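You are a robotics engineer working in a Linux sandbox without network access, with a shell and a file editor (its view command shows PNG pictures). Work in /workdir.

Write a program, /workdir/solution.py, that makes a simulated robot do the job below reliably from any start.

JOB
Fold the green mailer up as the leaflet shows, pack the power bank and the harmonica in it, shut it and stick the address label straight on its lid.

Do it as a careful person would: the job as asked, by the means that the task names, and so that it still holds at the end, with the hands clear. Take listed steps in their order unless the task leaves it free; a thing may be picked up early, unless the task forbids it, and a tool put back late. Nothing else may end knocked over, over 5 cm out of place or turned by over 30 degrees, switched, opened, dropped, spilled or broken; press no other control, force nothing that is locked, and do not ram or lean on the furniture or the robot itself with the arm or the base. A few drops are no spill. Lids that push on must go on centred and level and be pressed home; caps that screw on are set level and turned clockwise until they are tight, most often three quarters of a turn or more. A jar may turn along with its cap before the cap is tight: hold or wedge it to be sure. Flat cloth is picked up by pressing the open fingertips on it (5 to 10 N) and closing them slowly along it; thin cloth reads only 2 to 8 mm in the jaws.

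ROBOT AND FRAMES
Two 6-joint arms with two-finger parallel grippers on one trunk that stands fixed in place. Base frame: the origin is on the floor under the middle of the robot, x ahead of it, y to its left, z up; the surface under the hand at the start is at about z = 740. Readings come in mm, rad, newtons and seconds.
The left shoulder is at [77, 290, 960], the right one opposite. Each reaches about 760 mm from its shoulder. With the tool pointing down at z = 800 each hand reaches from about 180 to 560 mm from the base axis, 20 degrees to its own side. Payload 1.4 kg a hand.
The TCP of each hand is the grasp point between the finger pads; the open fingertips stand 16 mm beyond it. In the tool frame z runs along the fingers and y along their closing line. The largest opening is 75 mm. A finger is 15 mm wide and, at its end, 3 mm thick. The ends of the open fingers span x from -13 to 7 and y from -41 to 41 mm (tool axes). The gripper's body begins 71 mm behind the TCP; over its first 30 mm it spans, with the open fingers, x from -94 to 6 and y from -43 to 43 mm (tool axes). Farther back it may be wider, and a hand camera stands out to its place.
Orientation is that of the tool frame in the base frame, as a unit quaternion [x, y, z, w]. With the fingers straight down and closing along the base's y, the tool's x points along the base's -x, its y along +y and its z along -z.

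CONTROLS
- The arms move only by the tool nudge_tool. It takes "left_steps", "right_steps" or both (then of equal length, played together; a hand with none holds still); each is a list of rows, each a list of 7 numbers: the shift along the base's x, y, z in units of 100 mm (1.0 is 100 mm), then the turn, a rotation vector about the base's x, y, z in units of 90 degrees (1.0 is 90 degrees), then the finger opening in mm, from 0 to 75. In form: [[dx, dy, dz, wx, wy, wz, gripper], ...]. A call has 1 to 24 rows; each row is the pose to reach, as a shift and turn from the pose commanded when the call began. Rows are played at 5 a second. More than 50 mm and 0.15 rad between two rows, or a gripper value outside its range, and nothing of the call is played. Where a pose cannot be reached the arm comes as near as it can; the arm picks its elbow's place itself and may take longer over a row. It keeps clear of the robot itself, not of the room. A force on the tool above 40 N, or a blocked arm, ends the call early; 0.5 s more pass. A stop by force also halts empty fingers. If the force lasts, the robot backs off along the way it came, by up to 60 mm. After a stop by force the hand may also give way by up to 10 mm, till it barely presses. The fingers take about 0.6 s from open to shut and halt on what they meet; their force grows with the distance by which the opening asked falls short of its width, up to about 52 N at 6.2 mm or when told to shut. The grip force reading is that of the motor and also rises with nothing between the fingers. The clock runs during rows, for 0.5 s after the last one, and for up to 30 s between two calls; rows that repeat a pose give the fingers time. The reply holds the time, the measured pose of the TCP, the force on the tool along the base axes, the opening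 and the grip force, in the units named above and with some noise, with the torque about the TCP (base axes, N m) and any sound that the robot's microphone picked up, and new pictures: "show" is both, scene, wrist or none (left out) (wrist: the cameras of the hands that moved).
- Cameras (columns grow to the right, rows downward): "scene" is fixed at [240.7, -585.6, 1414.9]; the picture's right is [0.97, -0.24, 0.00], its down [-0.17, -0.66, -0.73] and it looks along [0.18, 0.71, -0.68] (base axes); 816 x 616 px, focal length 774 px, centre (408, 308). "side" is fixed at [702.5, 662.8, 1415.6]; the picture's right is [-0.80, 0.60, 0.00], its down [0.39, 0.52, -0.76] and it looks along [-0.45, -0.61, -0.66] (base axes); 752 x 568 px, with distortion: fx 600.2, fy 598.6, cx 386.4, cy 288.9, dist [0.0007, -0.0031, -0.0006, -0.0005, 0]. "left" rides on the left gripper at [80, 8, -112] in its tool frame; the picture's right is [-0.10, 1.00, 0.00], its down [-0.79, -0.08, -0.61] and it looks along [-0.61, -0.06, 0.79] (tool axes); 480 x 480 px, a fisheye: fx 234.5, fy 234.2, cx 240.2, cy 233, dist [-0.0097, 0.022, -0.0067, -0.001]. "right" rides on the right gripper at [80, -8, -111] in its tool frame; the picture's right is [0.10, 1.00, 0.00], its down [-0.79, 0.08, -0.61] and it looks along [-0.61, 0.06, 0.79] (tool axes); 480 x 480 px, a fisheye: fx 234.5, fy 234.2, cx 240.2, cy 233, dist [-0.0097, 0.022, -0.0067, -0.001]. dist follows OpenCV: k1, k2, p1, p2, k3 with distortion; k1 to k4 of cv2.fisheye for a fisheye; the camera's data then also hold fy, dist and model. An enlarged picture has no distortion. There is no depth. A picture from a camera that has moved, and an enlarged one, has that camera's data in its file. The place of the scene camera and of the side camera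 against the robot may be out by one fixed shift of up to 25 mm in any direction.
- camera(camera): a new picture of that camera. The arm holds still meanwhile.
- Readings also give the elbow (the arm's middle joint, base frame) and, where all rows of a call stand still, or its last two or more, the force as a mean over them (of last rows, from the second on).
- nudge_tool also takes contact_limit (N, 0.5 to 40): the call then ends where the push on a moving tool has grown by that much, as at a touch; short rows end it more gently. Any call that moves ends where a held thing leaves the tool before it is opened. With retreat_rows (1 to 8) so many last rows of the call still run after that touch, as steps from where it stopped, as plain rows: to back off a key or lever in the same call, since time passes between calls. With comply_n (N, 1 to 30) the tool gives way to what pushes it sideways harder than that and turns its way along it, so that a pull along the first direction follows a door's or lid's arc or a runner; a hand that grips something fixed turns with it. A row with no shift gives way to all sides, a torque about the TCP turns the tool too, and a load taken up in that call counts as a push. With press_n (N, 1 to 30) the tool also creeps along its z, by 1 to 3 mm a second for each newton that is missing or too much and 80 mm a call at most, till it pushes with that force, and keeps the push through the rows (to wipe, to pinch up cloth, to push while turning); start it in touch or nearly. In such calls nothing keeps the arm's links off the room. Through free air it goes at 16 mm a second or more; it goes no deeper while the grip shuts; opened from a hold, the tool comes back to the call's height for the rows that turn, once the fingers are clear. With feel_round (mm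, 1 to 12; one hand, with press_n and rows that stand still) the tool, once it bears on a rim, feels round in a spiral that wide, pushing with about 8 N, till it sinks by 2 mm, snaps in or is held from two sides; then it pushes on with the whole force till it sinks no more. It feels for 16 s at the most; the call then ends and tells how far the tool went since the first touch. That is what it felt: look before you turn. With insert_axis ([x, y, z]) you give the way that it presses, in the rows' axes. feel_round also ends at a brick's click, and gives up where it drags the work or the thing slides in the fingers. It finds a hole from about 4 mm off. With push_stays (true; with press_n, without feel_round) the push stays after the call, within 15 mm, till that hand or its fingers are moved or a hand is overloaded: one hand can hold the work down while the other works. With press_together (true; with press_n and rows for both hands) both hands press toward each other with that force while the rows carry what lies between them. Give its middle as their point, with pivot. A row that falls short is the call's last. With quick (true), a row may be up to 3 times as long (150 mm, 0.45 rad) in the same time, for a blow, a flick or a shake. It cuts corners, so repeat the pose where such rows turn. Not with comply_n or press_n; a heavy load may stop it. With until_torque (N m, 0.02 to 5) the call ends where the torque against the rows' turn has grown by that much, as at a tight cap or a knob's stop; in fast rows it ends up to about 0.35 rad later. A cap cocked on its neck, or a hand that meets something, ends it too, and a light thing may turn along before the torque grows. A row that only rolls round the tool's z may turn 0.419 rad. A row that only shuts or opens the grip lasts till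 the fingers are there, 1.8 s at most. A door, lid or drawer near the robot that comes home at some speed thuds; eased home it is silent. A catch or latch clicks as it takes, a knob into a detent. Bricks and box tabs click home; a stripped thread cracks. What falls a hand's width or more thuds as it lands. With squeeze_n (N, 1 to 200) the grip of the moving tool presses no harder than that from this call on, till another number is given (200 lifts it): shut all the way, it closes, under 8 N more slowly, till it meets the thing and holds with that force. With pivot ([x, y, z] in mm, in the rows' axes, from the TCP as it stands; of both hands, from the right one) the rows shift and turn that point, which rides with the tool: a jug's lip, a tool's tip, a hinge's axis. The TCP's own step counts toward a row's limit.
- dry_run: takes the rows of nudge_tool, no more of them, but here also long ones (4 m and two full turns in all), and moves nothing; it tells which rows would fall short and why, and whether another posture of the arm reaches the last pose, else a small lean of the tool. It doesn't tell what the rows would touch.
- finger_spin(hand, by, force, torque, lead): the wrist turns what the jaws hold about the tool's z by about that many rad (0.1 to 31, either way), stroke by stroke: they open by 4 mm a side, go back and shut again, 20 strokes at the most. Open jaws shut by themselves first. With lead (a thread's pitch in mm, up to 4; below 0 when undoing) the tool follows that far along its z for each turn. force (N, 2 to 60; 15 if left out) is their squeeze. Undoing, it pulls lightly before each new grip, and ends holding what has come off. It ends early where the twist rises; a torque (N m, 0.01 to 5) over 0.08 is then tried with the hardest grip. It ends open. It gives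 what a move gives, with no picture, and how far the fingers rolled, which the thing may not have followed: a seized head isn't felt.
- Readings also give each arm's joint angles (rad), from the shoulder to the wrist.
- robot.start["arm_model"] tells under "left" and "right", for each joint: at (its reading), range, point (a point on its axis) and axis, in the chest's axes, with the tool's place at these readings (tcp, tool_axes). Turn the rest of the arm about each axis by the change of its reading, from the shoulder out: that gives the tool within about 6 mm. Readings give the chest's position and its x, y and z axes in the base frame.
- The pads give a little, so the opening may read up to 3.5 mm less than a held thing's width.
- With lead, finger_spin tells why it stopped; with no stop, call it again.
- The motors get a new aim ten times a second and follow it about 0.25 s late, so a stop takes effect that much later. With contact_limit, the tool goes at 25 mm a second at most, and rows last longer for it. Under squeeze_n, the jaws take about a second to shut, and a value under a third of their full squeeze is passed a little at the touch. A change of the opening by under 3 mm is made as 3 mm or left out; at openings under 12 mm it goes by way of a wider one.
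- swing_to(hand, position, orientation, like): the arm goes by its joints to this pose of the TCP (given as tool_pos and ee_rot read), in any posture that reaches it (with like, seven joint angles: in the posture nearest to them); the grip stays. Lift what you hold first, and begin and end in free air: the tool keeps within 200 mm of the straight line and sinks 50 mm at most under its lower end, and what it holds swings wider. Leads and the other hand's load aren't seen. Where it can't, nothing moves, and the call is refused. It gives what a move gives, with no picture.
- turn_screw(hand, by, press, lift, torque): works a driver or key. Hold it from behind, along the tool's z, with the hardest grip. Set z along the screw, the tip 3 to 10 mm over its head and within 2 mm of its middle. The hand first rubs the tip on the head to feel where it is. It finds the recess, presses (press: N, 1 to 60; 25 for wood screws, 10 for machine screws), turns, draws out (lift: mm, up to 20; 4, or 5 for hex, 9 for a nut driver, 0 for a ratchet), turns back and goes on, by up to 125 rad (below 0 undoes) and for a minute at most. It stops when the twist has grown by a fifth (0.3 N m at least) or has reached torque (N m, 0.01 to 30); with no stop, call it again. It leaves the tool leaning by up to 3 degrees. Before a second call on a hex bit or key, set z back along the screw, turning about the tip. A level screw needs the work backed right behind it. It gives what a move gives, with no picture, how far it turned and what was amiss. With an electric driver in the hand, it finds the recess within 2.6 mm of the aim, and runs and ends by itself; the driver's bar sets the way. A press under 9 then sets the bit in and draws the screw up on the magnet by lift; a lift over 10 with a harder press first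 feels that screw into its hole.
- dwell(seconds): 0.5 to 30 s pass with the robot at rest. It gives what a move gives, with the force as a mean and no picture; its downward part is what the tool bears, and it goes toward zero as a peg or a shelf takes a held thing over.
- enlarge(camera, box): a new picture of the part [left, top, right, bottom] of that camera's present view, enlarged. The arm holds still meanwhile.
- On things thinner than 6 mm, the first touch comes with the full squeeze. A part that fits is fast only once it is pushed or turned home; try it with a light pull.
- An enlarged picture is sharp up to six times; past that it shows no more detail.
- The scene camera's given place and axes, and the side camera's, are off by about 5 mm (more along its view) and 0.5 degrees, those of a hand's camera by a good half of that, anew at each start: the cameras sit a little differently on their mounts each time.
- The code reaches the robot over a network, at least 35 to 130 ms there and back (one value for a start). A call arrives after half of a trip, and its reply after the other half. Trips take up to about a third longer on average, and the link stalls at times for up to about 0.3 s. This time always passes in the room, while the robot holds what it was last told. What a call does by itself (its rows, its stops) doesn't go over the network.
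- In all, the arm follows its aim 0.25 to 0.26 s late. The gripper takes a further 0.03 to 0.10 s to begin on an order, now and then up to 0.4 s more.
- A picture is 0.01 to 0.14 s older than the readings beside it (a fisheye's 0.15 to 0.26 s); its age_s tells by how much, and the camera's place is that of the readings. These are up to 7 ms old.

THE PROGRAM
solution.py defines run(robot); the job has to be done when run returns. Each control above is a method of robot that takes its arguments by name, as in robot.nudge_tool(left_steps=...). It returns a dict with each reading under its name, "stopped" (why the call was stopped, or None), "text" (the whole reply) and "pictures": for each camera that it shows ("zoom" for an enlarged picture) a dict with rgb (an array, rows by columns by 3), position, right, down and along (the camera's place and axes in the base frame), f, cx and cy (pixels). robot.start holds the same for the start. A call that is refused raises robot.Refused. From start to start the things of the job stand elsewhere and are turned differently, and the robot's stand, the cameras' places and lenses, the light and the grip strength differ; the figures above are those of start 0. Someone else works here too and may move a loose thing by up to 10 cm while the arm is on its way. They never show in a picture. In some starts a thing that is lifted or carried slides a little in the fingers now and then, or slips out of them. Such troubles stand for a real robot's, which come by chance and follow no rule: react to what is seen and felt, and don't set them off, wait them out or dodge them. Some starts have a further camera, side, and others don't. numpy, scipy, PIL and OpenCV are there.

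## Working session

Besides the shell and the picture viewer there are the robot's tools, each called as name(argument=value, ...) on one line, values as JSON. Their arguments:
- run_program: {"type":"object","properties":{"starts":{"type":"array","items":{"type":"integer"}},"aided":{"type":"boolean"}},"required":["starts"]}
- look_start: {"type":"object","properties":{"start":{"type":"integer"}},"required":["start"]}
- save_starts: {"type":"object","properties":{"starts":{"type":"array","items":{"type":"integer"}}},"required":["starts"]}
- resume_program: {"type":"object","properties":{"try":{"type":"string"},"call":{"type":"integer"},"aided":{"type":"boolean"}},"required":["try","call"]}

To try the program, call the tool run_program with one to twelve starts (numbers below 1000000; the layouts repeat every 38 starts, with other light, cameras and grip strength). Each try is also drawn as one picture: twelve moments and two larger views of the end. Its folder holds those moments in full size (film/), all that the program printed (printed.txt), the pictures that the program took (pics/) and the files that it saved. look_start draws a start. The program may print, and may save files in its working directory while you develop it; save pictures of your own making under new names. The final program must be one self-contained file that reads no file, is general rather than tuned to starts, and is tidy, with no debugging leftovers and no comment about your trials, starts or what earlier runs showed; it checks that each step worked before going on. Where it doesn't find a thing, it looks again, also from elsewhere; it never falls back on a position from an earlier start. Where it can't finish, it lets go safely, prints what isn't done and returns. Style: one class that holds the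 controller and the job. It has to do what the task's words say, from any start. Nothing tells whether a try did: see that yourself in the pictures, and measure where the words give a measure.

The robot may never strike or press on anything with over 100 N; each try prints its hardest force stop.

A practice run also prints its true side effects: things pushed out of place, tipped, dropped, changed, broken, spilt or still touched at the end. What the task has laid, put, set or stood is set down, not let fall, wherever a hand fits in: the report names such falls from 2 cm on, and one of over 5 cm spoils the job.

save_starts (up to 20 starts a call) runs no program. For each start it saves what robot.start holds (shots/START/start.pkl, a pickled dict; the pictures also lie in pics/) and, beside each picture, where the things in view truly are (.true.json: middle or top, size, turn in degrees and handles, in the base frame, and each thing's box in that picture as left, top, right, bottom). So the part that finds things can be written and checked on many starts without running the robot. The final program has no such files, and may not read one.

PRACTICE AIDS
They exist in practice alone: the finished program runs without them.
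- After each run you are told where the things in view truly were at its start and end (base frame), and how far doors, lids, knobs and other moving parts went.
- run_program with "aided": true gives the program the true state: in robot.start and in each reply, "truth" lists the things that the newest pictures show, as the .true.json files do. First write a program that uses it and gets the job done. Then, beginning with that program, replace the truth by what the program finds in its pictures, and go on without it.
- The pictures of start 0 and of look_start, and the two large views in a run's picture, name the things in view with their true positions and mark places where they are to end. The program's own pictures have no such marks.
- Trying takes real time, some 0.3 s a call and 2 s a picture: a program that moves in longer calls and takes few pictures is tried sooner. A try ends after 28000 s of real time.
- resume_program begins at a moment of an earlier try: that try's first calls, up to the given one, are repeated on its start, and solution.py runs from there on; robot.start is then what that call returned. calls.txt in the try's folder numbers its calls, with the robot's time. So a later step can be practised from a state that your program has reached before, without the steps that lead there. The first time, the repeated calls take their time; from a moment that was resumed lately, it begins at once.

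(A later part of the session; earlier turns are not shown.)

```bash
cd /workdir; for d in runs/067_start142 runs/067_start131; do echo == $d; grep -A17 "STEP.*shut the lid" $d/log.txt | head -18 | cut -c1-120; done; echo; grep -n "STEP\|TROUBLE" runs/072_start177/log.txt | tail -22 | cut -c1-160
```

```text
== runs/067_start142
#622 t1111 STEP shut the lid
     38.17 1.79 1.0 err [1.9 0.5 2.0] {tuck:68,lid:38,Rwing:92,Lwing:93} box(2, -10, 0, 0)
     50.0 -2.0 1.32 err [ 1.7  0.8 -1.8] {tuck:72,lid:51,Rwing:92,Lwing:93} box(2, -10, 0, 0)
#627 lid drawn 1.32 -2.0 err [ 1.7  0.8 -1.8] {tuck:72,lid:51,Rwing:92,Lwing:93} box(2, -10, 0, 0)
#633 lid held err [ 1.2  4.1 -4.2] {tuck:74,lid:52,Lwing:93,Rwing:92} box(2, -10, 0, 0)
     83.06 -0.74 1.32 err [ 2.0 -3.9 -4.7] {tuck:83,lid:55,Lwing:93,Rwing:92} box(2, -10, 0, 0)
     99.53 2.09 1.19 err [ 1.4 -4.7 -3.9] {tuck:99,lid:56,Lwing:93,Rwing:92} box(2, -10, 0, 0)
     116.0 4.76 1.57 err [ 0.3 -5.8 -3.5] {tuck:116,lid:56,Rwing:92,Lwing:93} box(2, -10, 0, 0)
     116.0 4.51 2.42 err [ 0.0 -5.4 -3.2] {tuck:116,lid:56,Rwing:92,Lwing:93} box(2, -10, 0, 0)
     116.0 1.79 3.23 err [ 0.4 -2.4 -2.1] {tuck:121,lid:55,Rwing:92,Lwing:93} box(2, -10, 0, 0)
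#638 tuck in 3.23 1.79 err [ 0.4 -2.4 -2.1] {tuck:121,lid:55,Rwing:92,Lwing:93} box(2, -10, 0, 0)
#639 both 59 err [ 4.5 -0.2 -2.0] {tuck:117,lid:56,Rwing:92,Lwing:93} box(2, -10, 0, 0)
#640 both 67 err [ 5.2  2.5 -2.3] {tuck:116,lid:62,Rwing:92,Lwing:93} box(2, -10, 0, 0)
#642 tuck left err [-1.1 -8.6 -1.3] {tuck:115,lid:25,Rwing:92,Lwing:93} box(2, -15, 1, 0)
     80 -14.63 3 err [ 10.6 -16.8 -14.6] {lid:40,tuck:112,Rwing:92,Lwing:93} box(2, -15, 1, 0)
     92 2.64 0.37 err [ 10.2 -10.7   2.6] {lid:43,tuck:113,Rwing:92,Lwing:93} box(2, -15, 1, 0)
     92 -0.34 0.84 err [  9.5 -14.0  -0.3] {lid:47,tuck:110,Rwing:92,Lwing:93} box(2, -15, 1, 2)
#645 lid down 0.84 -0.34 err [  9.5 -14.0  -0.3] {lid:47,tuck:110,Rwing:92,Lwing:93} box(2, -15, 1, 2)
== runs/067_start131
#608 t1088 STEP shut the lid
     38.57 -1.36 1.0 err [ 0.9  0.1 -1.4] {tuck:68,lid:40,Rwing:92,Lwing:93} box(3, 7, -1, 0)
     50.0 0.88 0.76 err [0.4 2.0 1.9] {tuck:69,lid:50,Rwing:92,Lwing:93} box(3, 7, -1, 0)
#612 lid drawn 0.76 0.88 err [0.4 2.0 1.9] {tuck:69,lid:50,Rwing:92,Lwing:93} box(3, 7, -1, 0)
#617 lid held err [ 2.2  3.3 -4.3] {tuck:70,lid:50,Lwing:93,Rwing:92} box(3, 7, -1, 0)
     82.14 1.02 0.76 err [ 1.4 -5.0 -3.2] {tuck:78,lid:55,Lwing:93,Rwing:92} box(3, 7, -1, 0)
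     99.07 4.08 0.94 err [ 1.3 -7.1 -3.9] {tuck:94,lid:57,Lwing:93,Rwing:92} box(3, 7, -1, 0)
     116.0 6.85 1.67 err [ 1.2 -8.1 -4.4] {tuck:113,lid:58,Rwing:92,Lwing:93} box(3, 7, -1, 0)
     116.0 5.08 2.91 err [ 1.1 -6.1 -3.5] {tuck:116,lid:57,Rwing:92,Lwing:93} box(2, 7, -1, 0)
     116.0 3.59 3.82 err [ 1.5 -4.2 -2.2] {tuck:119,lid:56,Rwing:92,Lwing:93} box(2, 7, -1, 0)
     116.0 0.99 4.47 err [ 1.2 -1.1 -0.5] {tuck:122,lid:54,Rwing:92,Lwing:93} box(2, 7, -1, 0)
#623 tuck in 4.47 0.99 err [ 1.2 -1.1 -0.5] {tuck:122,lid:54,Rwing:92,Lwing:93} box(2, 7, -1, 0)
#624 both 59 err [ 5.1  3.6 -2.7] {tuck:122,lid:57,Rwing:92,Lwing:93} box(3, 7, -1, 0)
#625 both 67 err [ 4.7  6.0 -0.7] {tuck:121,lid:61,Rwing:92,Lwing:93} box(3, 7, -1, 0)
#627 tuck left err [-5.0 -7.7 -0.2] {tuck:132,lid:32,Rwing:92,Lwing:93} box(1, -6, 1, 0)
     80 -12.15 3 err [  7.7 -17.5 -12.1] {tuck:119,lid:43,Rwing:92,Lwing:93} box(1, -6, 1, 0)
     92 -1.44 0.81 err [  7.7 -14.9  -1.4] {tuck:122,lid:46,Rwing:92,Lwing:93} box(1, -6, 1, 0)
#629 lid down 0.81 -1.44 err [  7.7 -14.9  -1.4] {tuck:122,lid:46,Rwing:92,Lwing:93} box(1, -6, 1, 0)

126:#275 t522 STEP turn the right back ear in
144:#306 t574 STEP turn the right front ear in
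160:#325 t607 STEP turn the left back ear in
178:#357 t661 STEP turn the left front ear in
195:#376 t692 STEP flatten the left wing
199:#390 t718 STEP raise the left side
208:#407 t745 STEP set the back wall upright
212:#420 t766 STEP latch the left side
239:#467 t840 STEP raise the right side
248:#481 t864 STEP latch the right side
274:#522 t928 STEP pack the power bank
282:#545 t966 STEP pack the harmonica
296:#569 t1003 STEP pack the harmonica
304:#590 t1036 STEP fold the left wing
320:#613 t1079 STEP fold the right wing
337:#643 t1132 STEP fold the tuck flap
348:#659 t1168 STEP crease the lid
357:#678 t1201 STEP shut the lid
381:#711 t1254 STEP stick the label on
385:#713 t1261 TROUBLE the right hand cannot reach [ 573.0 -531.0  887.0]
387:#727 t1282 STEP stick the label on
419:#832 t1464 STEP stick the label on
```

```bash
cd /workdir; sed -n 200,540p dev/job.py
```

```text
    def find_blank(self, view):
        """Seeks the flat blank anywhere in a picture and fits the estimate to it."""
        share, place = self.match_blank(view)
        if share < 0.45:
            return False
        place[2] = self.state[58] + wrapped(place[2] - self.state[58])
        if not self.views or np.linalg.norm((place - self.state[BOX_AT]) * [1, 1, 4]) > (45 if len(self.views) > 4 else 110):
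            self.state[BOX_AT] = place
            self.loosen(30, 8)
        guess = self.state.copy()
        guess[BOX_AT] = place
        found = self.absorb(view, (14, 10, 7, 5, 3, 2.5, 2.5), guess) > 40
        if found:
            self.views.append(view)
        return found

    def survey(self):
        """Looks over the table with both hands."""
        for hand in HANDS:
            self.swing(hand, self.above(hand, 290, 340, 950, 180))
        views = []
        for hand in HANDS:
            for pose in ((340, 90, 930, 175, 0, 0), (380, 50, 890, 95, -25, 12), (390, 330, 900, 255, -25, -8), (300, 450, 910, 190, -5, -14)):
                self.move(hand, self.above(hand, *pose), opening=75, step=35, rest=2)
                views.append(self.look(hand))
                self.find_blank(views[-1])
            self.park(hand)
        if len({view["hand"] for view in self.views}) < 2:
            raise Unfinished("the flat mailer is not in sight")
        self.chart(views)

    def calibrate(self):
        """Looks at the flat blank from close by and in many postures, to learn the arms' errors."""
        for hand in HANDS:
            for point, *attitude in (((-40, 10, 130), -80, 0, 0), ((40, 70, 60), -20, 10, -20), ((-20, 10, 55), -110, 25, -10),
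                                     ((70, -30, 60), 0, 0, 5), ((20, 120, 60), -60, 10, -30), ((120, 70, 90), -90, 50, 0), READY):
                with contextlib.suppress(Unfinished):
                    self.move(hand, self.at(hand, point, *attitude), opening=0, step=35, rest=3)
                    view = self.look(hand)
                    if self.absorb(view, (10, 6, 3, 2.5)) < 25:
                        self.find_blank(view)

    def chart(self, views):
        """Finds the table's top, the leaflet, the label on its feeder and the things to pack."""
        self.table_colour = {hand: self.learn_table([view for view in self.views if view["hand"] == hand]) for hand in HANDS}
        table, white = (self.evidence(views, kind, TABLE) for kind in ("table", "white"))
        blank = distance_from(drawn([laid(outline, self.state[BOX_AT]) for outline in BLANK]))
        top = drawn([best_rectangle(np.where(blank < 8, 0, table), laid(PIVOT, self.state[BOX_AT]))])
        self.table = distance_from(1 - top) - distance_from(top)
        layers = [(table, [rectangle(-215, 215, -24, -4)], []), ((white - table) / 2, [rectangle(-210, 210, 4, 36)], []),
                  (table, [rectangle(x, x + 24, -12, 8) for x in (-249, 225)], [])]
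        score, leaflet = best_place(layers, range(-180, 1, 2), (self.table > 40) & (blank > 10))
        self.trace("leaflet", None, score, leaflet)
        self.behind = np.zeros_like(top)
        if score > 0.3:
            self.behind = drawn([laid(rectangle(-222, 222, 0, 400), leaflet)])
            leaning = placed(leaflet) @ frame(axes=turn(np.array([62 * DEG, 0, 0]))) @ frame([0, 140, -40])
            self.obstacles["leaflet"] = (leaning, np.array([224, 180, 44.0]))
        for name in ("label", *ITEMS):
            if not self.spot(name, views):
                self.search(name)

    def footprint(self, name, margin=0.0):
        outline = rectangle(-60 - margin, 60 + margin, -20 - margin, 100 + margin) if name == "label" else self.outline(name, margin + 3)
        return laid(outline, self.places[name])

    def spot(self, name, views):
        """Seeks a thing in some pictures, and tells whether it is found."""
        taken = self.behind | drawn([self.footprint(other, 10) for other in self.places if other != name])
        score, place = self.match_thing(name, views, (self.table > 10) & (taken == 0))
        self.trace(name, None, score, place)
        if score > 0.4:
            self.places[name] = place
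            if name == "label":
                self.obstacles["feeder"] = (placed(place) @ frame([0, 29, 30]), np.array([68, 78, 53.0]))
        return score > 0.4

    def search(self, name):
        """Looks for a thing from one place after another."""
        for hand in HANDS[::-1] if name == "label" else HANDS:
            aside = -SIDE[hand] * self.state[57] + 270
            for x, y in ((340, 0), (470, 30), (280, 170), (200, 280), (400, 190)):
                pose = self.upright(hand, self.above(hand, x, max(aside, 240) + y, 930, 0)[:3, 3])
                if self.ease_of(hand, pose, 75) > 0:
                    self.move(hand, pose, opening=75, rest=2)
                    if self.spot(name, [self.look(hand)]):
                        return
            self.park(hand)
        raise Unfinished(f"the {name} is not in sight")

    def sight(self, hand, name):
        """Measures a thing's place from where the hand is, and tells how far off it was (None: it isn't there)."""
        view, before = self.look(hand), self.places[name]
        found = self.fit_thing(name, view, before) or self.spot(name, [view]) and self.fit_thing(name, view, self.places[name])
        if not found:
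            return None
        self.places[name], self.rise = found
        return np.linalg.norm([*(found[0] - before)[:2], wrapped(2 * (found[0][2] - before[2])) / 2])

    # ---- making room

    def ease_of(self, hand, pose, opening):
        """How much room the arm has in a pose, to its joints' ends (degrees) and to the things around."""
        q, miss = self.motors_for(hand, pose, self.joints[hand])
        limits, balls = self.model[hand]["range"], self.arm_balls(hand, q, opening)
        gap = min(block_gaps(block, balls)[0].min() for block in self.blocks(hand))
        return min((q - limits[:, 0]).min() / DEG - 1, (limits[:, 1] - q).min() / DEG - 1, q[2] / DEG - 50, gap) - max(miss - 1, 0)

    def site(self, stage, hand, x, before):
        """The best place for the mailer in a stage that a hand does, its cost, and the cells that the stage takes up."""
        zones = [(rectangle(*zone[:4]) * [SIDE[hand], 1], zone[4]) for zone in ROOM[stage]]
        points = np.array([(*(a + s * (b - a)), z) for outline, z in zones for a, b in zip(outline, np.roll(outline, 1, 0))
                           for s in np.arange(0, 1, 40 / max(np.linalg.norm(b - a), 40))])
        places = np.stack(np.meshgrid(x + np.arange(-40, 81, 10), np.arange(-220, 181, 10), np.arange(-102, -77, 3)), -1).reshape(-1, 3)
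        flat = laid(points[:, :2], places)
        balls = np.c_[flat.reshape(-1, 2), np.tile(points[:, 2] + TABLE, len(places)), np.zeros(flat[..., 0].size)]
        cost = shortfall(places[:, 0], x, 16) + ((places[:, 0] - x) / 50) ** 2 + (places[:, 1] / 110) ** 2 + (places[:, 1] / 165) ** 8
        cost += ((places[:, 2] + 90) / 7) ** 2 + (((places - before)[:, :2] / 160) ** 2).sum(1)
        for block in self.obstacles.values():
            cost += shortfall(block_gaps(block, balls)[0].reshape(len(places), -1).min(1), 10, 6)
        cost += shortfall(on_map(self.table, laid(rectangle(-215, 215, -60, 60), places)).min(1), 10, 8)
        best = cost.argmin()
        return places[best].astype(float), cost[best], drawn([laid(outline, places[best]) for outline, z in zones if z < 30])

    def plan(self):
        """Chooses where each stage is done, and the hand that starts the back wall."""
        before, _, self.needed = self.site("walls", "right", 400, [400, 0, 0])
        choices = {hand: self.site("back", hand, 345, before) for hand in HANDS}
        self.first = min(HANDS, key=lambda hand: choices[hand][1] + 2 * (hand == "right"))
        self.sites = {"walls": before, "back": choices[self.first][0]}
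        self.needed |= choices[self.first][2]
        for hand in HANDS:
            before, _, taken = self.site("side", hand, 395, before)
            self.sites[hand], self.needed = before, self.needed | taken
        self.sites["lid"] = self.site("lid", "right", 390, before)[0]
        self.trace("plan", None, self.first, *self.sites.values())

    def route(self, goal):
        """Places, in small steps, by which the flat blank gets to a goal without touching anything."""
        def path(shift, spin, wait, shares):
            centres = ends[0] + np.outer(shares, ends[1] - ends[0]) + np.outer(np.minimum(4 * np.minimum(shares, 1 - shares), 1), shift)
            yaws = here[2] + spin * np.clip((shares - wait) / (1 - 2 * wait), 0, 1)
            return np.c_[laid(-PIVOT, np.c_[centres, yaws]), yaws]

        def cost(choice):
            places = path(*choice, np.linspace(0, 1, 25)[1:])
            points, centres = laid(rim, places), laid(PIVOT, places)
            return (shortfall(on_map(room, points).min(1), 22, 6) + 0.3 * (on_map(items, points).min(1) < 15)
                    + shortfall(on_map(self.table, points).min(1), 0, 50) + shortfall(points[..., 0].min(1), 110, 15)
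                    + shortfall(centres[:, 0], 340, 40) + shortfall(-centres[:, 0], -480, 40) + (centres[:, 1] / 300) ** 2
                    ).mean() + np.linalg.norm(choice[0]) / 200 + abs(choice[1]) / 90 + choice[2] / 5

        here = self.state[BOX_AT]
        ends, spin = laid(PIVOT, [here, goal]), wrapped(goal[2] - here[2])
        rim = np.array([a + s * (b - a) for outline in BLANK for a, b in zip(outline, np.roll(outline, 1, 0)) for s in (0, 0.5)])
        blocked = self.behind | drawn([self.footprint("label")])
        room, items = distance_from(blocked) - distance_from(1 - blocked), distance_from(drawn(map(self.footprint, ITEMS)))
        size = min((np.linalg.norm(ends[1] - ends[0]) + 4 * abs(spin)) / 250, 1) ** 2
        best = min((((x * size, y * size), angle, wait) for x in range(-120, 121, 30) for y in range(-180, 181, 30)
                    for angle in (spin, spin - 360 * np.sign(spin)) for wait in (0, 0.25)), key=cost)
        length = np.linalg.norm(ends[1] - ends[0]) + 4 * np.linalg.norm(best[0]) + 3 * abs(best[1]) / (1 - 2 * best[2])
        self.trace("route", None, best[0], best[1], best[2], cost(best))
        return path(*best, np.linspace(0, 1, int(length / 9) + 3))

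    def touch_points(self, path, points):
        """Two of some points on the mailer by which the hands can lead it along a path, and how awkward they are."""
        world = laid(points, path[np.linspace(0, len(path) - 1, 6).astype(int)])
        room = distance_from(self.behind) + 35, distance_from(drawn([self.footprint("label")]))
        cost = (shortfall(world[..., 0], 260, 15) + shortfall(on_map(self.table, world), 20, 5)
                + shortfall(on_map(np.minimum(*room), world), 85, 12))
        left, right = ((cost + shortfall(-np.linalg.norm(world - self.model[hand]["point"][0, :2], axis=-1), -500, 25)).max(0) for hand in HANDS)
        cost = left[:, None] + right + shortfall((world[:, :, None, 1] - world[:, None, :, 1]).min(0), 170, 12)
        cost += shortfall(np.linalg.norm(points[:, None] - points, axis=-1), 290, 130) + (((points[:, None] + points) / 300) ** 2).sum(-1) / 2
        return dict(zip(HANDS, points[list(np.unravel_index(cost.argmin(), cost.shape))])), cost.min()

    def slide(self, path, points, height=CARD, force=7.0):
        """Slides the mailer along a path under one fingertip of each hand."""
        places = {hand: np.c_[laid(points[hand], path), np.full(len(path), TABLE + height)] for hand in HANDS}
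        poses, pulls = {hand: [self.upright(hand, place) for place in places[hand]] for hand in HANDS}, {}
        for hand in HANDS:
            self.move(hand, frame(UP * 120) @ poses[hand][0], frame(UP * 30) @ poses[hand][0], opening=0, step=35)
        for hand in HANDS:
            self.press(hand, poses[hand][0], force)
            poses[hand] = frame((self.tip(hand)[:3, 3] - places[hand][0]) * [1, 1, 0]) @ poses[hand]
            pulls[hand] = 0.33 * force * unit(np.gradient(places[hand], axis=0))
        for _ in range(5):
            self.play({hand: [(pose, 0, pull - force * UP) for pose, pull in zip(poses[hand], pulls[hand])] for hand in HANDS}, False)
            misses = {hand: (poses[hand][-1] - self.tip(hand))[:3, 3] * [1, 1, 0] for hand in HANDS}
            self.trace("slid", "left", *misses.values())
            if np.linalg.norm(list(misses.values()), axis=1).max() < 3:
                break
            for hand in HANDS:
                poses[hand], pulls[hand] = poses[hand][-1:], [np.clip(pulls[hand][-1] + 0.15 * misses[hand], -0.6 * force, 0.6 * force)]
        self.play({hand: [(self.tip(hand), 0, -force * share * UP) for share in (1, 0.5, 0)]
                   + [(frame(UP * z) @ self.tip(hand), 0, None) for z in (5, 15)] for hand in HANDS}, False)
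        self.load = dict.fromkeys(HANDS, 0.0)
        self.state[BOX_AT] = path[-1]
        self.loosen(12, 5)

    def bring(self):
        """Makes room, and brings the flat blank to where the folding starts."""
        goal = self.sites["back"]
        points = np.stack(np.meshgrid(np.arange(-210, 211, 15), np.arange(-105, 271, 15)), -1).reshape(-1, 2)
        points = points[np.all([np.any([inside(outline, points + step) for outline in BLANK], 0)
                                for step in rectangle(-12, 12, -12, 12)], 0) & (abs(abs(points[:, 0]) - 97) > 12)]
        for slack in (12, 12, 12, 14, 16, 18, 20, 23, 26, 30):
            path = self.route(goal)
            needed = self.needed | drawn([outline for panel in BLANK for outline in laid(panel, path)])
            for name in ITEMS:
                self.put_aside(name, needed)
            miss = self.state[BOX_AT] - goal
            if np.linalg.norm(miss[:2]) < slack and abs(wrapped(miss[2])) < 0.3 * slack:
                self.state[58] = goal[2] + wrapped(miss[2])
                return
            path = path[abs(path[:, 2] - path[0, 2]) < 68]
            while (found := self.touch_points(path, points))[1] > 2.5 and len(path) > 6:
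                path = path[:int(0.8 * len(path))]
            self.trace("stroke", None, path[-1], *found[0].values(), found[1])
            self.slide(path, found[0])
            for hand in HANDS:
                self.move(hand, frame(UP * 60) @ self.goal[hand], self.upright(hand, [*self.goal[hand][:2, 3], TABLE + 170]), rest=2)
            if not any([self.find_blank(self.look(hand)) for hand in HANDS]):
                raise Unfinished("the flat mailer is lost from sight")
            self.trace("blank", None, self.state[BOX_AT])
            for hand in HANDS:
                self.park(hand)
        raise Unfinished("the flat mailer does not slide into place")

    # ---- carrying the things to pack

    def grasp(self, place, lean, height=TABLE):
        """The pose that takes a thing across its width, with the wrist leaning along it."""
        return hold_at((*place[:2], height + 3), place[2]) @ frame(axes=turn(np.array([0, -lean, 0]) * DEG))

    def best_grasp(self, name, leans, place=None):
        """The easiest way to take a thing: the ease, the hand, the half turn and the lean."""
        place = self.places[name] if place is None else place
        hand = "left" if place[1] > self.state[57] else "right"
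        return max((min(self.ease_of(hand, frame(UP * z) @ self.grasp(place + [0, 0, flip], lean), 72) for z in (0, 90)) - abs(lean) / 10,
                    hand, flip, lean) for flip in (0, 180) for lean in leans)

    def draw_in(self, name, leans):
        """Pulls a thing that is too far out to be taken toward the robot, with the open fingers behind it."""
        place = self.places[name]
        ease, hand, _, _ = self.best_grasp(name, leans)
        out = place[:2] - self.model[hand]["point"][0, :2]
        if ease > 0 or np.linalg.norm(out) < 470:
            return
        heading = place[2] + 90 * np.sign(out @ laid(np.array([0, -1.0]), [0, 0, place[2]]))
        way = np.r_[np.cos(heading * DEG), np.sin(heading * DEG), 0]
        length = next((length for length in range(30, 150, 15) if self.best_grasp(name, leans, place + length * way)[0] > 8), 150)
        pose, reach = self.grasp([*place[:2], heading], 35, TABLE + 4), THINGS[name][1] + 18
        behind = frame(-(reach + 16) * way) @ pose
        self.trace("draw in", None, name, length)
        self.move(hand, frame(UP * 80 + 60 * way) @ behind, frame(UP * 35) @ behind, opening=50)
        self.move(hand, behind, step=10)
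        self.settle(hand, 2)
        self.move(hand, frame((length - reach) * way) @ pose, step=6, push=1.5 * way)
        self.move(hand, frame((length - reach - 15) * way) @ pose, frame((length - reach - 15) * way + UP * 110) @ pose, step=12, rest=2)
        self.places[name] = place + length * way
        if self.sight(hand, name) is None:
            self.search(name)

    def holds(self, hand, name):
        return abs(self.reply[f"{hand}_opening"] - WIDTH[name] + 1) < 4.5

    def fetch(self, name, leans):
        """Takes a thing off the table. Returns the hand that holds it and that hand's lean."""
        for _ in range(6):
            self.draw_in(name, leans)
            _, hand, flip, lean = self.best_grasp(name, leans)
            heading, opening = self.places[name][2] + flip, min(WIDTH[name] + 32, 75)
            for height, tolerance in ((110, 25), (45, 7)):
                pose = self.grasp([*self.places[name][:2], heading + wrapped(2 * (self.places[name][2] - heading)) / 2], lean)
                self.move(hand, frame(UP * height) @ pose, opening=opening, step=height / 4, rest=2)
                self.settle(hand, height / 20)
                off = self.sight(hand, name)
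                if off is None or off > tolerance:
                    break
            else:
                pose = self.grasp([*self.places[name][:2], heading + wrapped(2 * (self.places[name][2] - heading)) / 2], lean, TABLE + min(self.rise, 0))
                self.move(hand, frame(UP * 8) @ pose, step=12)
                self.settle(hand, 2)
                self.move(hand, pose, step=2.5, push=-UP)
                self.play({hand: [(pose, width, -UP) for width in (WIDTH[name] + 8, WIDTH[name], 0, 0, 0)]}, False)
                self.carried[hand] = name, pose
                self.move(hand, frame(UP * 15) @ pose, step=8, push=2 * UP)
                self.trace("gripped", hand, self.reply[f"{hand}_opening"])
                if self.holds(hand, name):
                    return hand, lean
                self.move(hand, frame(UP * 3) @ pose, step=8, free=False)
                self.move(hand, self.goal[hand], opening=opening, rest=2, free=False)
                del self.carried[hand]
            self.move(hand, frame(UP * 110) @ pose)
            if off is None:
                self.search(name)
        raise Unfinished(f"the {name} cannot be taken")

    def lay(self, hand, name, pose):
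        """Sets down the thing in the hand, and tells whether it was still there."""
        self.move(hand, frame(UP * 10) @ pose, step=12, free=False, rest=0)
        self.move(hand, pose, step=3, push=-3 * UP)
        held = self.holds(hand, name)
        self.trace("laid", hand, self.reply[f"{hand}_opening"])
        if held and self.tip(hand)[2, 3] > pose[2, 3] + (24 if self.boxed else 14):
            raise Unfinished(f"the {name} bears on something")
        self.carried.pop(hand, None)
        self.move(hand, pose, opening=WIDTH[name] + 12, rest=2, free=False)
        return held

    def put_aside(self, name, needed):
        """Moves a thing to a free place if it lies on the cells that are needed, or too awkwardly to be packed."""
        lean, gap = PACKING[name][3], distance_from(needed)
        for _ in range(3):
            place = self.places[name]
            if gap[drawn([self.footprint(name)]) > 0].min() > 10 and self.best_grasp(name, [lean])[0] > -lean / 10:
                return
            others = distance_from(drawn([self.footprint(other, 60 * (other == "label")) for other in self.places if other != name]))
            side = 1 if place[1] > self.state[57] else -1
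            cost = (shortfall(gap, 78, 5) + shortfall(self.table, 60, 8) + shortfall(others, 75, 8) + shortfall(distance_from(self.behind), 95, 10)
                    + shortfall(GRID[..., 0], 330, 50) + shortfall(-np.linalg.norm(GRID - [80, 290 * side], axis=2), -460, 30)
                    + np.linalg.norm(GRID - place[:2], axis=2) / 200)[::4, ::4]
            spots = [np.r_[GRID[::4, ::4].reshape(-1, 2)[k], yaw] for k in cost.argsort(None)[:40:3] for yaw in (45, 90, 135)]
            hand, lean_now = self.fetch(name, (0, -25, 25, 38))
            spot, flip = next(((spot, flip) for spot in spots for flip in (0, 180)
                               if all(self.ease_of(hand, self.grasp(spot + [0, 0, flip], angle), 72) > 3 for angle in (lean, lean_now))),
                              (spots[1], 0))
            pose = self.grasp(spot + [0, 0, flip], lean_now)
            self.trace("aside", None, name, spot)
            self.move(hand, frame(UP * 30) @ self.goal[hand], frame(UP * 45) @ pose, step=20, free=False)
            held = self.lay(hand, name, pose)
            self.places[name] = spot
            self.move(hand, frame(UP * 110) @ pose, step=15, rest=2)
            if self.sight(hand, name) is None or not held:
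                self.search(name)
            self.park(hand)

    # ---- the steps

    def start_back(self, hand):
```

```bash
cd /workdir; sed -n 274,304p runs/072_start177/log.txt | cut -c1-200; echo ...; sed -n 381,460p runs/072_start177/log.txt | cut -c1-200
```

```text
#522 t928 STEP pack the power bank
#524 t933 power bank 0.39 [-0.6 -0.6 -0.4 -0.8  0.7  0.6  0.8  0.5] -2.22
  sight power bank 6.0 [ 4.7  3.3 -0.3]
#526 t936 power bank 0.26 [-0.2 -0.0 -0.5  0.2  0.2  0.0  0.1  0.1] -1.06
  sight power bank 0.8 [ 4.0  3.3 -0.1]
#530 gripped 45.4 err [ 0.4 -0.9 -3.6] {Rwing:-2,Lwing:-3} box(-4, -6, 0, 0)
#537 laid 45.4 err [ 3.3 -5.1  0.3] {Lwing:-3} box(-4, -6, 0, 0)
#545 see [395.7   7.6 -90.6] moved [-0.4  1.1 -0.8] {tuck:-1,Lwing:-4} 0.96 [140, 107] ERR [ 5.7 -3.4 -0.4] 
#545 t966 STEP pack the harmonica
#547 t971 harmonica 0.35 [ 0.2  0.1 -0.2  0.4  0.8  0.6  0.7  0.7] 3.06
  sight harmonica 7.6 [ 6.6  1.9 -0.5]
#550 t974 harmonica 0.43 [408.0 364.0  42.0]
#550 t974 harmonica 0.51 [-0.2 -0.0 -0.2 -0.0 -0.0  0.0 -0.0  0.0] -1.97
  sight harmonica 90.1 [ 7.2  0.2 -0.3]
#553 t978 harmonica 0.42 [-0.2  0.0 -0.5  0.3  0.8  0.7  0.8  0.7] 1.49
  sight harmonica 1.5 [ 5.8 -0.2 -0.6]
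#555 t981 harmonica 0.24 [-0.2 -0.0 -0.2 -0.1  0.5  0.3  0.5  0.3] -0.42
  sight harmonica 1.3 [ 6.1  1.0 -0.1]
#559 gripped 27.4 err [1.7 9.3 4.4] {Rwing:-2} box(-3, -6, 1, 0)
#560 t991 NOTE stopped in row 15 (left hand): the held thing left the tool; the commanded pose is now the measured one
#565 t999 harmonica 0.75 [388.0 288.0 150.0]
#569 see [395.7   7.7 -90.6] moved [0.0 0.1 0.1] {Lwing:-4} 0.97 [120, 126] ERR [ 5.7 -3.3 -0.3] 
#569 t1003 STEP pack the harmonica
#571 t1006 harmonica 0.64 [ 0.4 -0.2  0.1  0.0 -0.3 -0.1 -0.3 -0.1] 0.26
  sight harmonica 3.2 [ 5.6 -0.0 -0.1]
#573 t1008 harmonica 0.38 [ 0.3 -0.1  0.1  0.1 -0.5 -0.6 -0.5 -0.6] -0.93
  sight harmonica 1.4 [ 4.4 -0.5 -0.5]
#577 gripped 27.4 err [ 0.5 10.1  5.2] {Rwing:-2} box(-3, -6, 1, 0)
#582 laid 27.4 err [ 2.6 -3.8  0.7] {} box(-3, -6, 1, 0)
#590 see [397.3   6.6 -90.3] moved [ 1.6 -1.1  0.3] {tuck:-2,Rwing:5,Lwing:-5} 0.95 [113, 97] ERR [ 5.3 -3.4 -0.3] TRUE{'right wing': -1}
#590 t1036 STEP fold the left wing
...
#711 t1254 STEP stick the label on
#711 t1254 label grip 50 0
#713 t1261 label 0.54 [1.9 2.1 2.0 2.0 2.2 2.3 2.3 2.2] 0.05
  sight label 16.0 [ 0.8 -8.5 -0.6]
#713 t1261 TROUBLE the right hand cannot reach [ 573.0 -531.0  887.0]
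#727 see [384.3   6.4 -88.7] moved [ 0.1 -0.2  0.1] {lid:90,tuck:90,Rwing:100,Lwing:99} 0.96 [90, 77] ERR [ 6.3 -3.6 -0.2] 
#727 t1282 STEP stick the label on
#727 t1282 label grip 38 1
#729 t1288 NOTE right hand out of reach, approached as far as the arm can: row 7 (row 7: the arm would meet the other arm; short by 21.0 mm and 0.
#738 slid [-24.5  -2.4  -0.0] [24.4  7.4  0.0] err [ 1.9 24.6  2.5] {Lwing:95,Rwing:95,lid:92} box(-4, -6, 1, 0)
#739 slid [15.0  2.7 -0.0] [-50.6 -14.6  -0.0] err [ -2.4 -15.1   2.6] {Lwing:95,Rwing:95,lid:91} box(-8, -8, 26, 0)
#740 slid [15.0  4.1 -0.0] [-36.2  -9.2  -0.0] err [ -3.8 -15.1   2.3] {Lwing:95,Rwing:95,lid:91} box(-7, -10, 26, 0)
#741 slid [19.1 -0.6 -0.0] [15.9  6.7  0.0] err [  1.1 -19.1   1.9] {Lwing:95,Rwing:95,lid:91} box(-8, -30, 15, 0)
#742 slid [17.3 -0.7 -0.0] [17.1  7.0  0.0] err [  1.1 -17.3   2.1] {Lwing:95,Rwing:95,lid:91} box(-8, -30, 15, 0)
#755 see [364.1   7.7 -73.4] moved [-20.2   1.3  -4.7] {lid:90,tuck:92,Rwing:98,Lwing:100} 0.93 [104, 48, 90, 102] ERR [ 6.1 -3.3 -0.3] 
#757 t1336 label 0.54 [1.9 2.3 2.1 2.1 2.4 2.5 2.6 2.3] 0.06
  sight label 0.7 [ 1.5 -8.5 -0.7]
#759 t1340 label 0.35 [2.4 2.3 2.5 2.3 3.7 3.9 3.8 3.7] 0.08
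#759 t1340 label 0.53 [ 636.0 -500.0  -60.0]
#759 t1340 label 0.35 [2.4 2.4 2.5 2.3 3.7 3.9 3.8 3.7] 0.08
  sight label None [ 5.0 -7.0  3.0]
#767 at label err [ 8.4  7.7 17.8] {Lwing:95,lid:91,tuck:89} box(-5, -5, 0, 0)
#768 label pinched 0.0 err [-3.7 -2.8 -0.7] {Lwing:95,lid:91,tuck:89} box(-5, -5, 0, 0)
#770 label peeled 0.0 err [-3.0 -6.4 -6.2] {Lwing:95,lid:91,tuck:89} box(-5, -5, 0, 0)
#776 label down err [  6.9  -4.4 -12.1] {lid:91,tuck:89,Rwing:95,Lwing:95} box(-5, -5, 0, 0)
#781 label held err [ 1.9 -0.9  5.8] {lid:91,tuck:88,Rwing:95,Lwing:95} box(-5, -5, 0, 0)
#782 label open err [ 4.0 -0.4 -4.0] {lid:91,tuck:88,Rwing:95,Lwing:95} box(-5, -5, 0, 0)
#784 label left err [ 4.5 -1.0 -5.1] {lid:91,Rwing:95,tuck:88,Lwing:95} box(-5, -5, 0, 0)
#791 pressed err [ 2.2 -1.0  4.8] {lid:91,tuck:88,Rwing:95,Lwing:95} box(-3, -8, 0, 0)
#797 pressed err [ 2.8 -2.4  3.6] {lid:91,tuck:88,Rwing:95,Lwing:95} box(-2, -8, 0, 0)
#803 pressed err [ 1.9 -1.3  3.5] {lid:91,tuck:88,Rwing:95,Lwing:95} box(-2, -8, 0, 0)
#807 pressed err [ 2.3 -1.6  3.4] {lid:91,tuck:88,Lwing:95,Rwing:95} box(-2, -8, 0, 0)
#811 pressed err [ 0.5 -2.3  4.5] {lid:91,tuck:88,Lwing:95,Rwing:95} box(-2, -8, 0, 0)
#816 pressed err [ 0.4 -0.8  5.7] {lid:91,Lwing:95,tuck:88,Rwing:95} box(-1, -7, 0, 0)
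#819 pressed err [ 1.5 -0.6  6.0] {lid:91,Rwing:95,tuck:88,Lwing:95} box(-1, -7, -1, 0)
#823 pressed err [ 1.9 -0.6  4.7] {lid:91,Rwing:95,tuck:88,Lwing:95} box(-1, -7, -1, 0)
#828 t1460 label cover -0.87
#832 see [363.6   2.9 -73.8] moved [-0.5 -4.7 -0.4] {lid:90,tuck:92,Rwing:98,Lwing:100} 0.94 [85, 100] ERR [ 6.6 -4.1 -0.1] 
#832 t1464 STEP stick the label on
#832 t1464 label grip 38 1
#834 t1470 label 0.51 [1.9 2.1 2.1 2.0 2.3 2.5 2.5 2.2] 0.06
  sight label 5.5 [ 1.1 -8.3 -0.7]
#836 t1474 label 0.33 [2.2 2.1 2.2 2.1 3.5 3.3 3.5 3.3] 0.08
  sight label 2.8 [ 3.6 -7.0 -0.7]
#844 at label err [-3.6 -2.2 -2.5] {Lwing:95,lid:91,tuck:88} box(-6, -5, 0, 0)
#845 label pinched 0.3 err [-1.1  0.9  5.6] {Lwing:95,lid:91,tuck:88} box(-6, -5, 0, 0)
#847 label peeled 0.3 err [-1.2 -0.4  6.9] {Lwing:95,lid:91,tuck:88} box(-6, -5, 0, 0)
#853 label down err [  4.0  -2.6 -10.1] {lid:91,tuck:88,Rwing:95,Lwing:95} box(-6, -5, 1, 0)
#857 label held err [ 0.5 -0.3  6.8] {lid:91,tuck:88,Rwing:95,Lwing:95} box(-6, -5, 0, 0)
#858 label open err [ 3.1  2.3 -0.1] {lid:91,tuck:88,Rwing:95,Lwing:95} box(-6, -5, 0, 0)
#860 label left err [ 3.2 -0.2 -1.1] {lid:91,Rwing:95,tuck:88,Lwing:95} box(-6, -5, 0, 0)
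#867 pressed err [ 2.4 -1.3  5.4] {lid:91,tuck:88,Rwing:95,Lwing:95} box(-5, -5, 0, 0)
#873 pressed err [ 1.2 -1.1  4.3] {lid:91,tuck:88,Rwing:95,Lwing:95} box(-5, -5, 0, 0)
#877 pressed err [ 2.1 -1.8  4.2] {lid:91,tuck:88,Rwing:95,Lwing:95} box(-5, -5, 0, 0)
#881 pressed err [ 3.7 -1.7  3.4] {lid:91,tuck:88,Lwing:95,Rwing:95} box(-5, -5, 0, 0)
#887 pressed err [ 2.6 -1.7  4.6] {lid:92,tuck:88,Lwing:95,Rwing:95} box(-5, -5, 0, 0)
#892 pressed err [ 1.4 -0.6  6.2] {lid:92,Lwing:95,tuck:88,Rwing:95} box(-5, -5, 0, 0)
#896 pressed err [ 0.2 -0.2  6.8] {lid:92,Rwing:95,tuck:88,Lwing:95} box(-4, -5, 0, 0)
#900 pressed err [ 1.0 -1.5  5.5] {lid:91,Rwing:95,tuck:88,Lwing:95} box(-4, -5, 0, 0)
#905 t1593 label cover 0.65
#909 see [365.0   0.7 -73.9] moved [ 1.5 -2.2 -0.0] {lid:86,tuck:90,Rwing:98,Lwing:100} 0.81 [87, 76] ERR [ 7.0 -4.3 -0.2] TRUE{'lid': 91}
END 909 1597.0
```

```bash
cd /workdir; grep -n "    def " dev/core.py | tr '\n' ' ' | sed 's/    def //g' | cut -c1-3000; echo; python - <<'E'
import re
s=open('dev/core.py').read()
for m in ('fit_thing','match_thing'):
    i=s.index('    def '+m); j=s.find('\n    def ',i+10)
    print(s[i:j if j>0 else None])
E
sed -n 1,200p dev/devrun.py | grep -n "err" | head; grep -h "label pinched\|label cover" runs/07*/log.txt runs/067*/log.txt runs/066*/log.txt| awk '{print $2,$3,$4,$5}' | paste - - | sort | uniq -c | cut -c1-80 | head -40
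```

```text
309:__init__(self, robot): 342:trace(self, *what): 347:chain(self, hand, q): 356:solve(self, hand, tip, seed, limits): 375:weight_torques(self, hand, q): 383:joint_errors(self, hand, q, way, state): 387:foot(self, hand, state): 391:correction(self, hand, q, way, state): 396:read_tool(self, hand): 399:tip(self, hand): 404:motors_for(self, hand, tip, seed): 414:arm_balls(self, hand, q, opening): 423:blocks(self, hand): 427:leaned_clear(self, hand, pose, opening): 443:call(self, control, **arguments): 449:note(self, reply): 459:learn_lag(self, hand): 469:aims(self, hand, track): 488:play(self, tracks, free=True, rest=1, **options): 503:spaced(self, rows, longest=42): 516:send(self, rows, options): 543:track(self, hand, poses, step, opening=None, push=None): 559:move(self, hand, *poses, step=25.0, opening=None, push=None, free=True, rest=1, **options): 562:settle(self, hand, within=1.0): 569:swing(self, hand, tip): 581:view_of(self, hand, picture): 602:look(self, hand): 605:camera_pose(self, view, state): 610:camera_slopes(self, view, state): 623:box(self, state=None): 627:fold(self, name): 630:panel_frames(self, state): 637:edge_points(self, frames, eye): 652:find_edges(self, view, camera, frames, reach): 654:    hits(pixels): 677:point_slopes(self, frames, points, owners): 691:absorb(self, view, reaches=(8, 5, 3, 2.5, 2.5), guess=None): 699:    camera_at(x): 725:sight_lines(self, view): 740:agreement(self, lines, state, names=NAMES, behind=itertools.repeat(None)): 748:climb(self, lines, state, steps): 761:turn_folds(self, lines, state, expected, trusts): 768:        worth(*angles): 784:fit_mailer(self, views, before, held): 786:    fitted(start): 796:    worth(state): 811:from_above(self, view, image, height=TABLE): 817:evidence(self, views, kind, height): 827:learn_table(self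, views): 834:shades(self, view): 840:colour(self, view, kind): 842:    within(values, low, high, blur): 854:match_blank(self, view): 859:outline(self, name, margin=0.0): 863:match_thing(self, name, views, allowed): 877:fit_thing(self, name, view, place): 

    def fit_thing(self, name, view, place):
        """Fits a thing's outline to a picture. Returns its place and how high it seems to stand, or None if it is not there."""
        a, b, foot, top = THINGS[name]
        camera, (pale, light), rise = self.camera_pose(view, self.state), self.shades(view), 0.0
        image = {"power bank": 0.4 * np.clip(pale, 0, 3), "harmonica": 0.8 * np.clip(pale, -0.25, 1.5) + np.clip(2 * light, 2.2, 4) * 0.7,
                 "label": np.clip(light, 0, 1.4) + 0.8 * np.clip(pale, 0, 1)}[name]
        image = np.where(view["masked"] & (view["light"] < 80), np.nan, image)
        ways = np.repeat([(1, 0), (-1, 0), (0, 1), (0, -1)], 2, 0)
        across = abs(ways[:, ::-1]) * [a - 5, b - 5] * np.tile([-1, 1], 4)[:, None]
        middles = ways * [a, b] + across / 2
        for reach in (12, 7, 5):
            to_camera = inverse(camera) @ placed(place, rise)
            eye = inverse(to_camera)[:3, 3]
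            beyond = ((middles - eye[:2]) * ways).sum(1)
            slopes = np.c_[ways, (middles[:, 0] * ways[:, 1] - middles[:, 1] * ways[:, 0]) * DEG, beyond / (eye[2] - top)]
            offsets = np.arange(-reach - 1.5, reach + 1.6, 0.5)
            flat = (ways * [a, b])[:, None, None] + across[:, None, None] * np.linspace(0, 1, 8)[:, None, None] + ways[:, None, None] * offsets[:, None]
            heights = np.where((beyond < 0) & (name == "power bank"), foot, top)[:, None, None, None] + 0 * flat[..., :1]
            profiles = sample(image, project(view["lens"], apply(to_camera, np.concatenate([flat, heights], -1))))
            seen = np.isfinite(profiles).all(2, keepdims=True)
            profile = np.where(seen, profiles, 0).sum(1) / np.maximum(seen.sum(1), 1)
            drops = profile[:, :-6] - profile[:, 6:]
            good = drops.max(1) > 0.15
            weights = np.maximum(drops - 0.8 * drops.max(1, keepdims=True), 1e-9)
            found = weights @ offsets[3:-3] / weights.sum(1)
            if good.sum() < 6:
                return None
            stiff = 0.35 if name in ITEMS else 9
            step = np.linalg.lstsq(np.vstack([slopes[good], (0, 0, 0, stiff)]), np.r_[found[good], -stiff * rise], rcond=None)[0]
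            place, rise = np.r_[laid(step[:2], place), place[2] + step[2]], rise + step[3]
        self.trace(name, None, drops.max(1).min(), found - slopes @ step, rise)
        return (place, rise) if (np.sort(abs(found - slopes @ step)[good])[-3:] < [3.6, 7, 8]).all() else None

    def match_thing(self, name, views, allowed):
        """Where a thing fits some pictures best, and how well."""
        inner, outer, top = self.outline(name, -2), self.outline(name, 4), THINGS[name][3]
        if name == "label":
            layers = [(self.evidence(views, "white", top), [inner], []),
                      (self.evidence(views, "dark", top), [rectangle(-54, 54, 0, 90)], [outer])]
            return best_place(layers, range(-180, 180, 5), allowed)
        evidence = self.evidence(views, "blue" if name == "power bank" else "steel", top)
        ends = [laid(rectangle(-8, 8, -14, 14), (side * (THINGS[name][0] + 22), 0, 0)) for side in (-1, 1)]
        layers = [(evidence, [inner], []), (-evidence, [self.outline(name, 28)], [self.outline(name, 12)]), (-evidence, ends, [])]
        if name == "harmonica":
            layers.append((self.evidence(views, "edge", top), [self.outline(name, 3)], [self.outline(name, -5)]))
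        return best_place(layers, range(0, 180, 6), allowed)

37:        s.log(f'#{s.robot.n}' if tag else '   ',tag,*a,'err',s.local(hand)-s.local(hand,s.goal[hand][:3,3]),f)
54:        s.log('  blank',r,*([] if b is None else ['err',np.r_[(s.state[BOX_AT]-b)[:2],wrapped(s.state[58]-b[2])]]));return r
      1 label pinched 0.0 err	t1460 label cover -0.87
      1 label pinched 0.2 err	t1307 label cover 0.87
      1 label pinched 0.2 err	t1426 label cover 0.77
      1 label pinched 0.2 err	t1439 label cover 0.88
      1 label pinched 0.2 err	t1475 label cover 0.88
      1 label pinched 0.2 err	t1518 label cover 0.87
      1 label pinched 0.3 err	t1259 label cover 0.85
      1 label pinched 0.3 err	t1320 label cover 0.87
      1 label pinched 0.3 err	t1352 label cover 0.87
      1 label pinched 0.3 err	t1357 label cover 0.86
      1 label pinched 0.3 err	t1365 label cover 0.84
      1 label pinched 0.3 err	t1369 label cover 0.87
      1 label pinched 0.3 err	t1424 label cover 0.87
      1 label pinched 0.3 err	t1428 label cover 0.85
      1 label pinched 0.3 err	t1450 label cover 0.88
      1 label pinched 0.3 err	t1471 label cover 0.87
      1 label pinched 0.3 err	t1549 label cover 0.88
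      1 label pinched 0.3 err	t1593 label cover 0.65
      1 label pinched 0.4 err	t1238 label cover 0.86
      1 label pinched 0.4 err	t1308 label cover 0.88
      1 label pinched 0.4 err	t1310 label cover 0.86
      1 label pinched 0.4 err	t1320 label cover 0.87
      1 label pinched 0.4 err	t1329 label cover 0.88
      1 label pinched 0.4 err	t1469 label cover 0.88
      1 label pinched 0.4 err	t1476 label cover 0.87
      1 label pinched 0.6 err	t1293 label cover 0.87
```

```bash
cd /workdir; grep -h -B8 "label pinched" runs/072*/log.txt | grep "label 0\.\|at label\|sight label" | cut -c1-110 | head -70
```

```text
#664 t1188 label 0.76 [1.1 1.1 1.1 1.0 1.5 1.5 1.6 1.5] 0.02
  sight label 4.2 [-0.9  0.6  0.3]
#666 t1192 label 0.72 [1.2 1.2 1.2 1.1 1.8 2.1 1.9 2.0] 0.03
  sight label 3.9 [3.0 1.4 0.7]
#671 at label err [-0.5  0.6  0.6] {Lwing:93,lid:92,tuck:88} box(4, 1, 0, 0)
#687 t1187 label 0.8 [1.1 1.1 1.1 1.1 1.6 1.6 1.5 1.7] 0.02
  sight label 4.9 [19.2 -1.6  0.6]
#689 t1192 label 0.66 [1.4 1.4 1.4 1.4 2.5 2.7 2.5 2.7] 0.04
  sight label 3.2 [22.4 -1.4  0.8]
#697 at label err [ 3.2 -2.1 -1.5] {Lwing:95,lid:92,tuck:88} box(2, -17, -1, 0)
#741 t1321 label 0.79 [1.6 1.6 1.6 1.6 2.0 2.2 2.1 2.1] 0.04
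  sight label 12.3 [-4.6 -1.9 -0.1]
#743 t1325 label 0.49 [2.0 2.1 2.0 2.1 3.4 3.6 3.5 3.5] 0.07
  sight label 5.5 [ 0.5  0.2 -0.0]
#751 at label err [-2.9 -2.1 -1.4] {Lwing:93,lid:92,tuck:88} box(3, 5, 0, 0)
#702 t1238 label 0.99 [1.0 1.0 1.1 1.0 1.5 1.6 1.6 1.5] 0.02
  sight label 2.9 [-12.1  -1.8   0.4]
#704 t1241 label 0.81 [1.5 1.4 1.4 1.5 2.8 2.6 2.6 2.7] 0.04
  sight label 5.3 [-6.9 -0.8  0.9]
#710 at label err [ 0.7 -0.1  0.2] {Lwing:91,lid:92,tuck:88} box(0, 12, 0, 0)
#679 t1184 label 0.83 [1.1 1.2 1.2 1.2 1.9 1.9 1.9 1.9] 0.03
  sight label 6.2 [ 1.8 -0.6 -0.2]
#681 t1189 label 0.67 [1.4 1.4 1.4 1.4 2.4 2.3 2.4 2.3] 0.04
  sight label 5.3 [7.0 0.7 0.0]
#689 at label err [ 0.2 -0.0  0.1] {Lwing:93,lid:92} box(1, -5, 0, 0)
#655 t1202 label 0.77 [1.4 1.3 1.4 1.2 1.7 1.8 1.8 1.7] 0.02
  sight label 6.1 [-0.2 -1.8  0.2]
#657 t1207 label 0.64 [1.6 1.5 1.5 1.6 2.7 2.7 2.5 3.0] 0.04
  sight label 2.7 [ 2.1 -0.4  0.2]
#665 at label err [-0.1  1.0  1.1] {Lwing:94,lid:92,tuck:88} box(2, 0, 0, 0)
#735 t1335 label 0.81 [1.7 1.8 1.6 1.8 3.1 2.9 2.9 3.1] 0.06
  sight label 7.2 [ 0.1 -2.0  0.4]
#737 t1339 label 0.61 [1.6 1.7 1.7 1.7 3.0 3.1 3.1 3.0] 0.05
  sight label 3.8 [ 3.8 -1.5  0.5]
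#744 at label err [-0.2 -0.7  0.1] {Lwing:94,lid:92,tuck:88}
#699 t1253 label 0.93 [0.9 0.9 0.9 0.9 1.3 1.4 1.3 1.5] 0.02
  sight label 3.4 [-1.3 -1.0 -0.5]
#701 t1258 label 0.77 [0.9 0.8 0.9 0.8 1.6 1.5 1.6 1.5] 0.03
  sight label 2.0 [ 0.6 -1.0  0.1]
#706 at label err [ 0.8 -0.4  0.1] {Lwing:93,lid:91,tuck:88}
#757 t1336 label 0.54 [1.9 2.3 2.1 2.1 2.4 2.5 2.6 2.3] 0.06
  sight label 0.7 [ 1.5 -8.5 -0.7]
#759 t1340 label 0.35 [2.4 2.3 2.5 2.3 3.7 3.9 3.8 3.7] 0.08
#759 t1340 label 0.53 [ 636.0 -500.0  -60.0]
#759 t1340 label 0.35 [2.4 2.4 2.5 2.3 3.7 3.9 3.8 3.7] 0.08
  sight label None [ 5.0 -7.0  3.0]
#767 at label err [ 8.4  7.7 17.8] {Lwing:95,lid:91,tuck:89} box(-5, -5, 0, 0)
#834 t1470 label 0.51 [1.9 2.1 2.1 2.0 2.3 2.5 2.5 2.2] 0.06
  sight label 5.5 [ 1.1 -8.3 -0.7]
#836 t1474 label 0.33 [2.2 2.1 2.2 2.1 3.5 3.3 3.5 3.3] 0.08
  sight label 2.8 [ 3.6 -7.0 -0.7]
#844 at label err [-3.6 -2.2 -2.5] {Lwing:95,lid:91,tuck:88} box(-6, -5, 0, 0)
#685 t1191 label 0.75 [1.0 1.0 1.1 0.9 1.5 1.4 1.5 1.3] 0.02
  sight label 8.5 [16.6 -0.8  0.6]
#687 t1194 label 0.55 [1.4 1.3 1.4 1.4 2.7 2.5 2.6 2.6] 0.04
  sight label 5.1 [21.5  0.6  0.8]
#695 at label err [-1.4  0.4  0.5] {Rwing:92,Lwing:92,lid:92} box(0, -18, 0, 0)
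#760 t1392 label 0.91 [1.3 1.4 1.3 1.3 1.7 1.8 1.8 1.7] 0.03
  sight label 2.4 [ 3.0 -0.0 -0.0]
#762 t1395 label 0.77 [1.8 1.9 1.8 1.8 2.5 2.6 2.6 2.6] 0.05
  sight label 4.9 [ 7.9 -0.2 -0.2]
#767 at label err [0.4 0.3 0.7] {Lwing:94,lid:92,tuck:88} box(3, -2, 0, 0)
```

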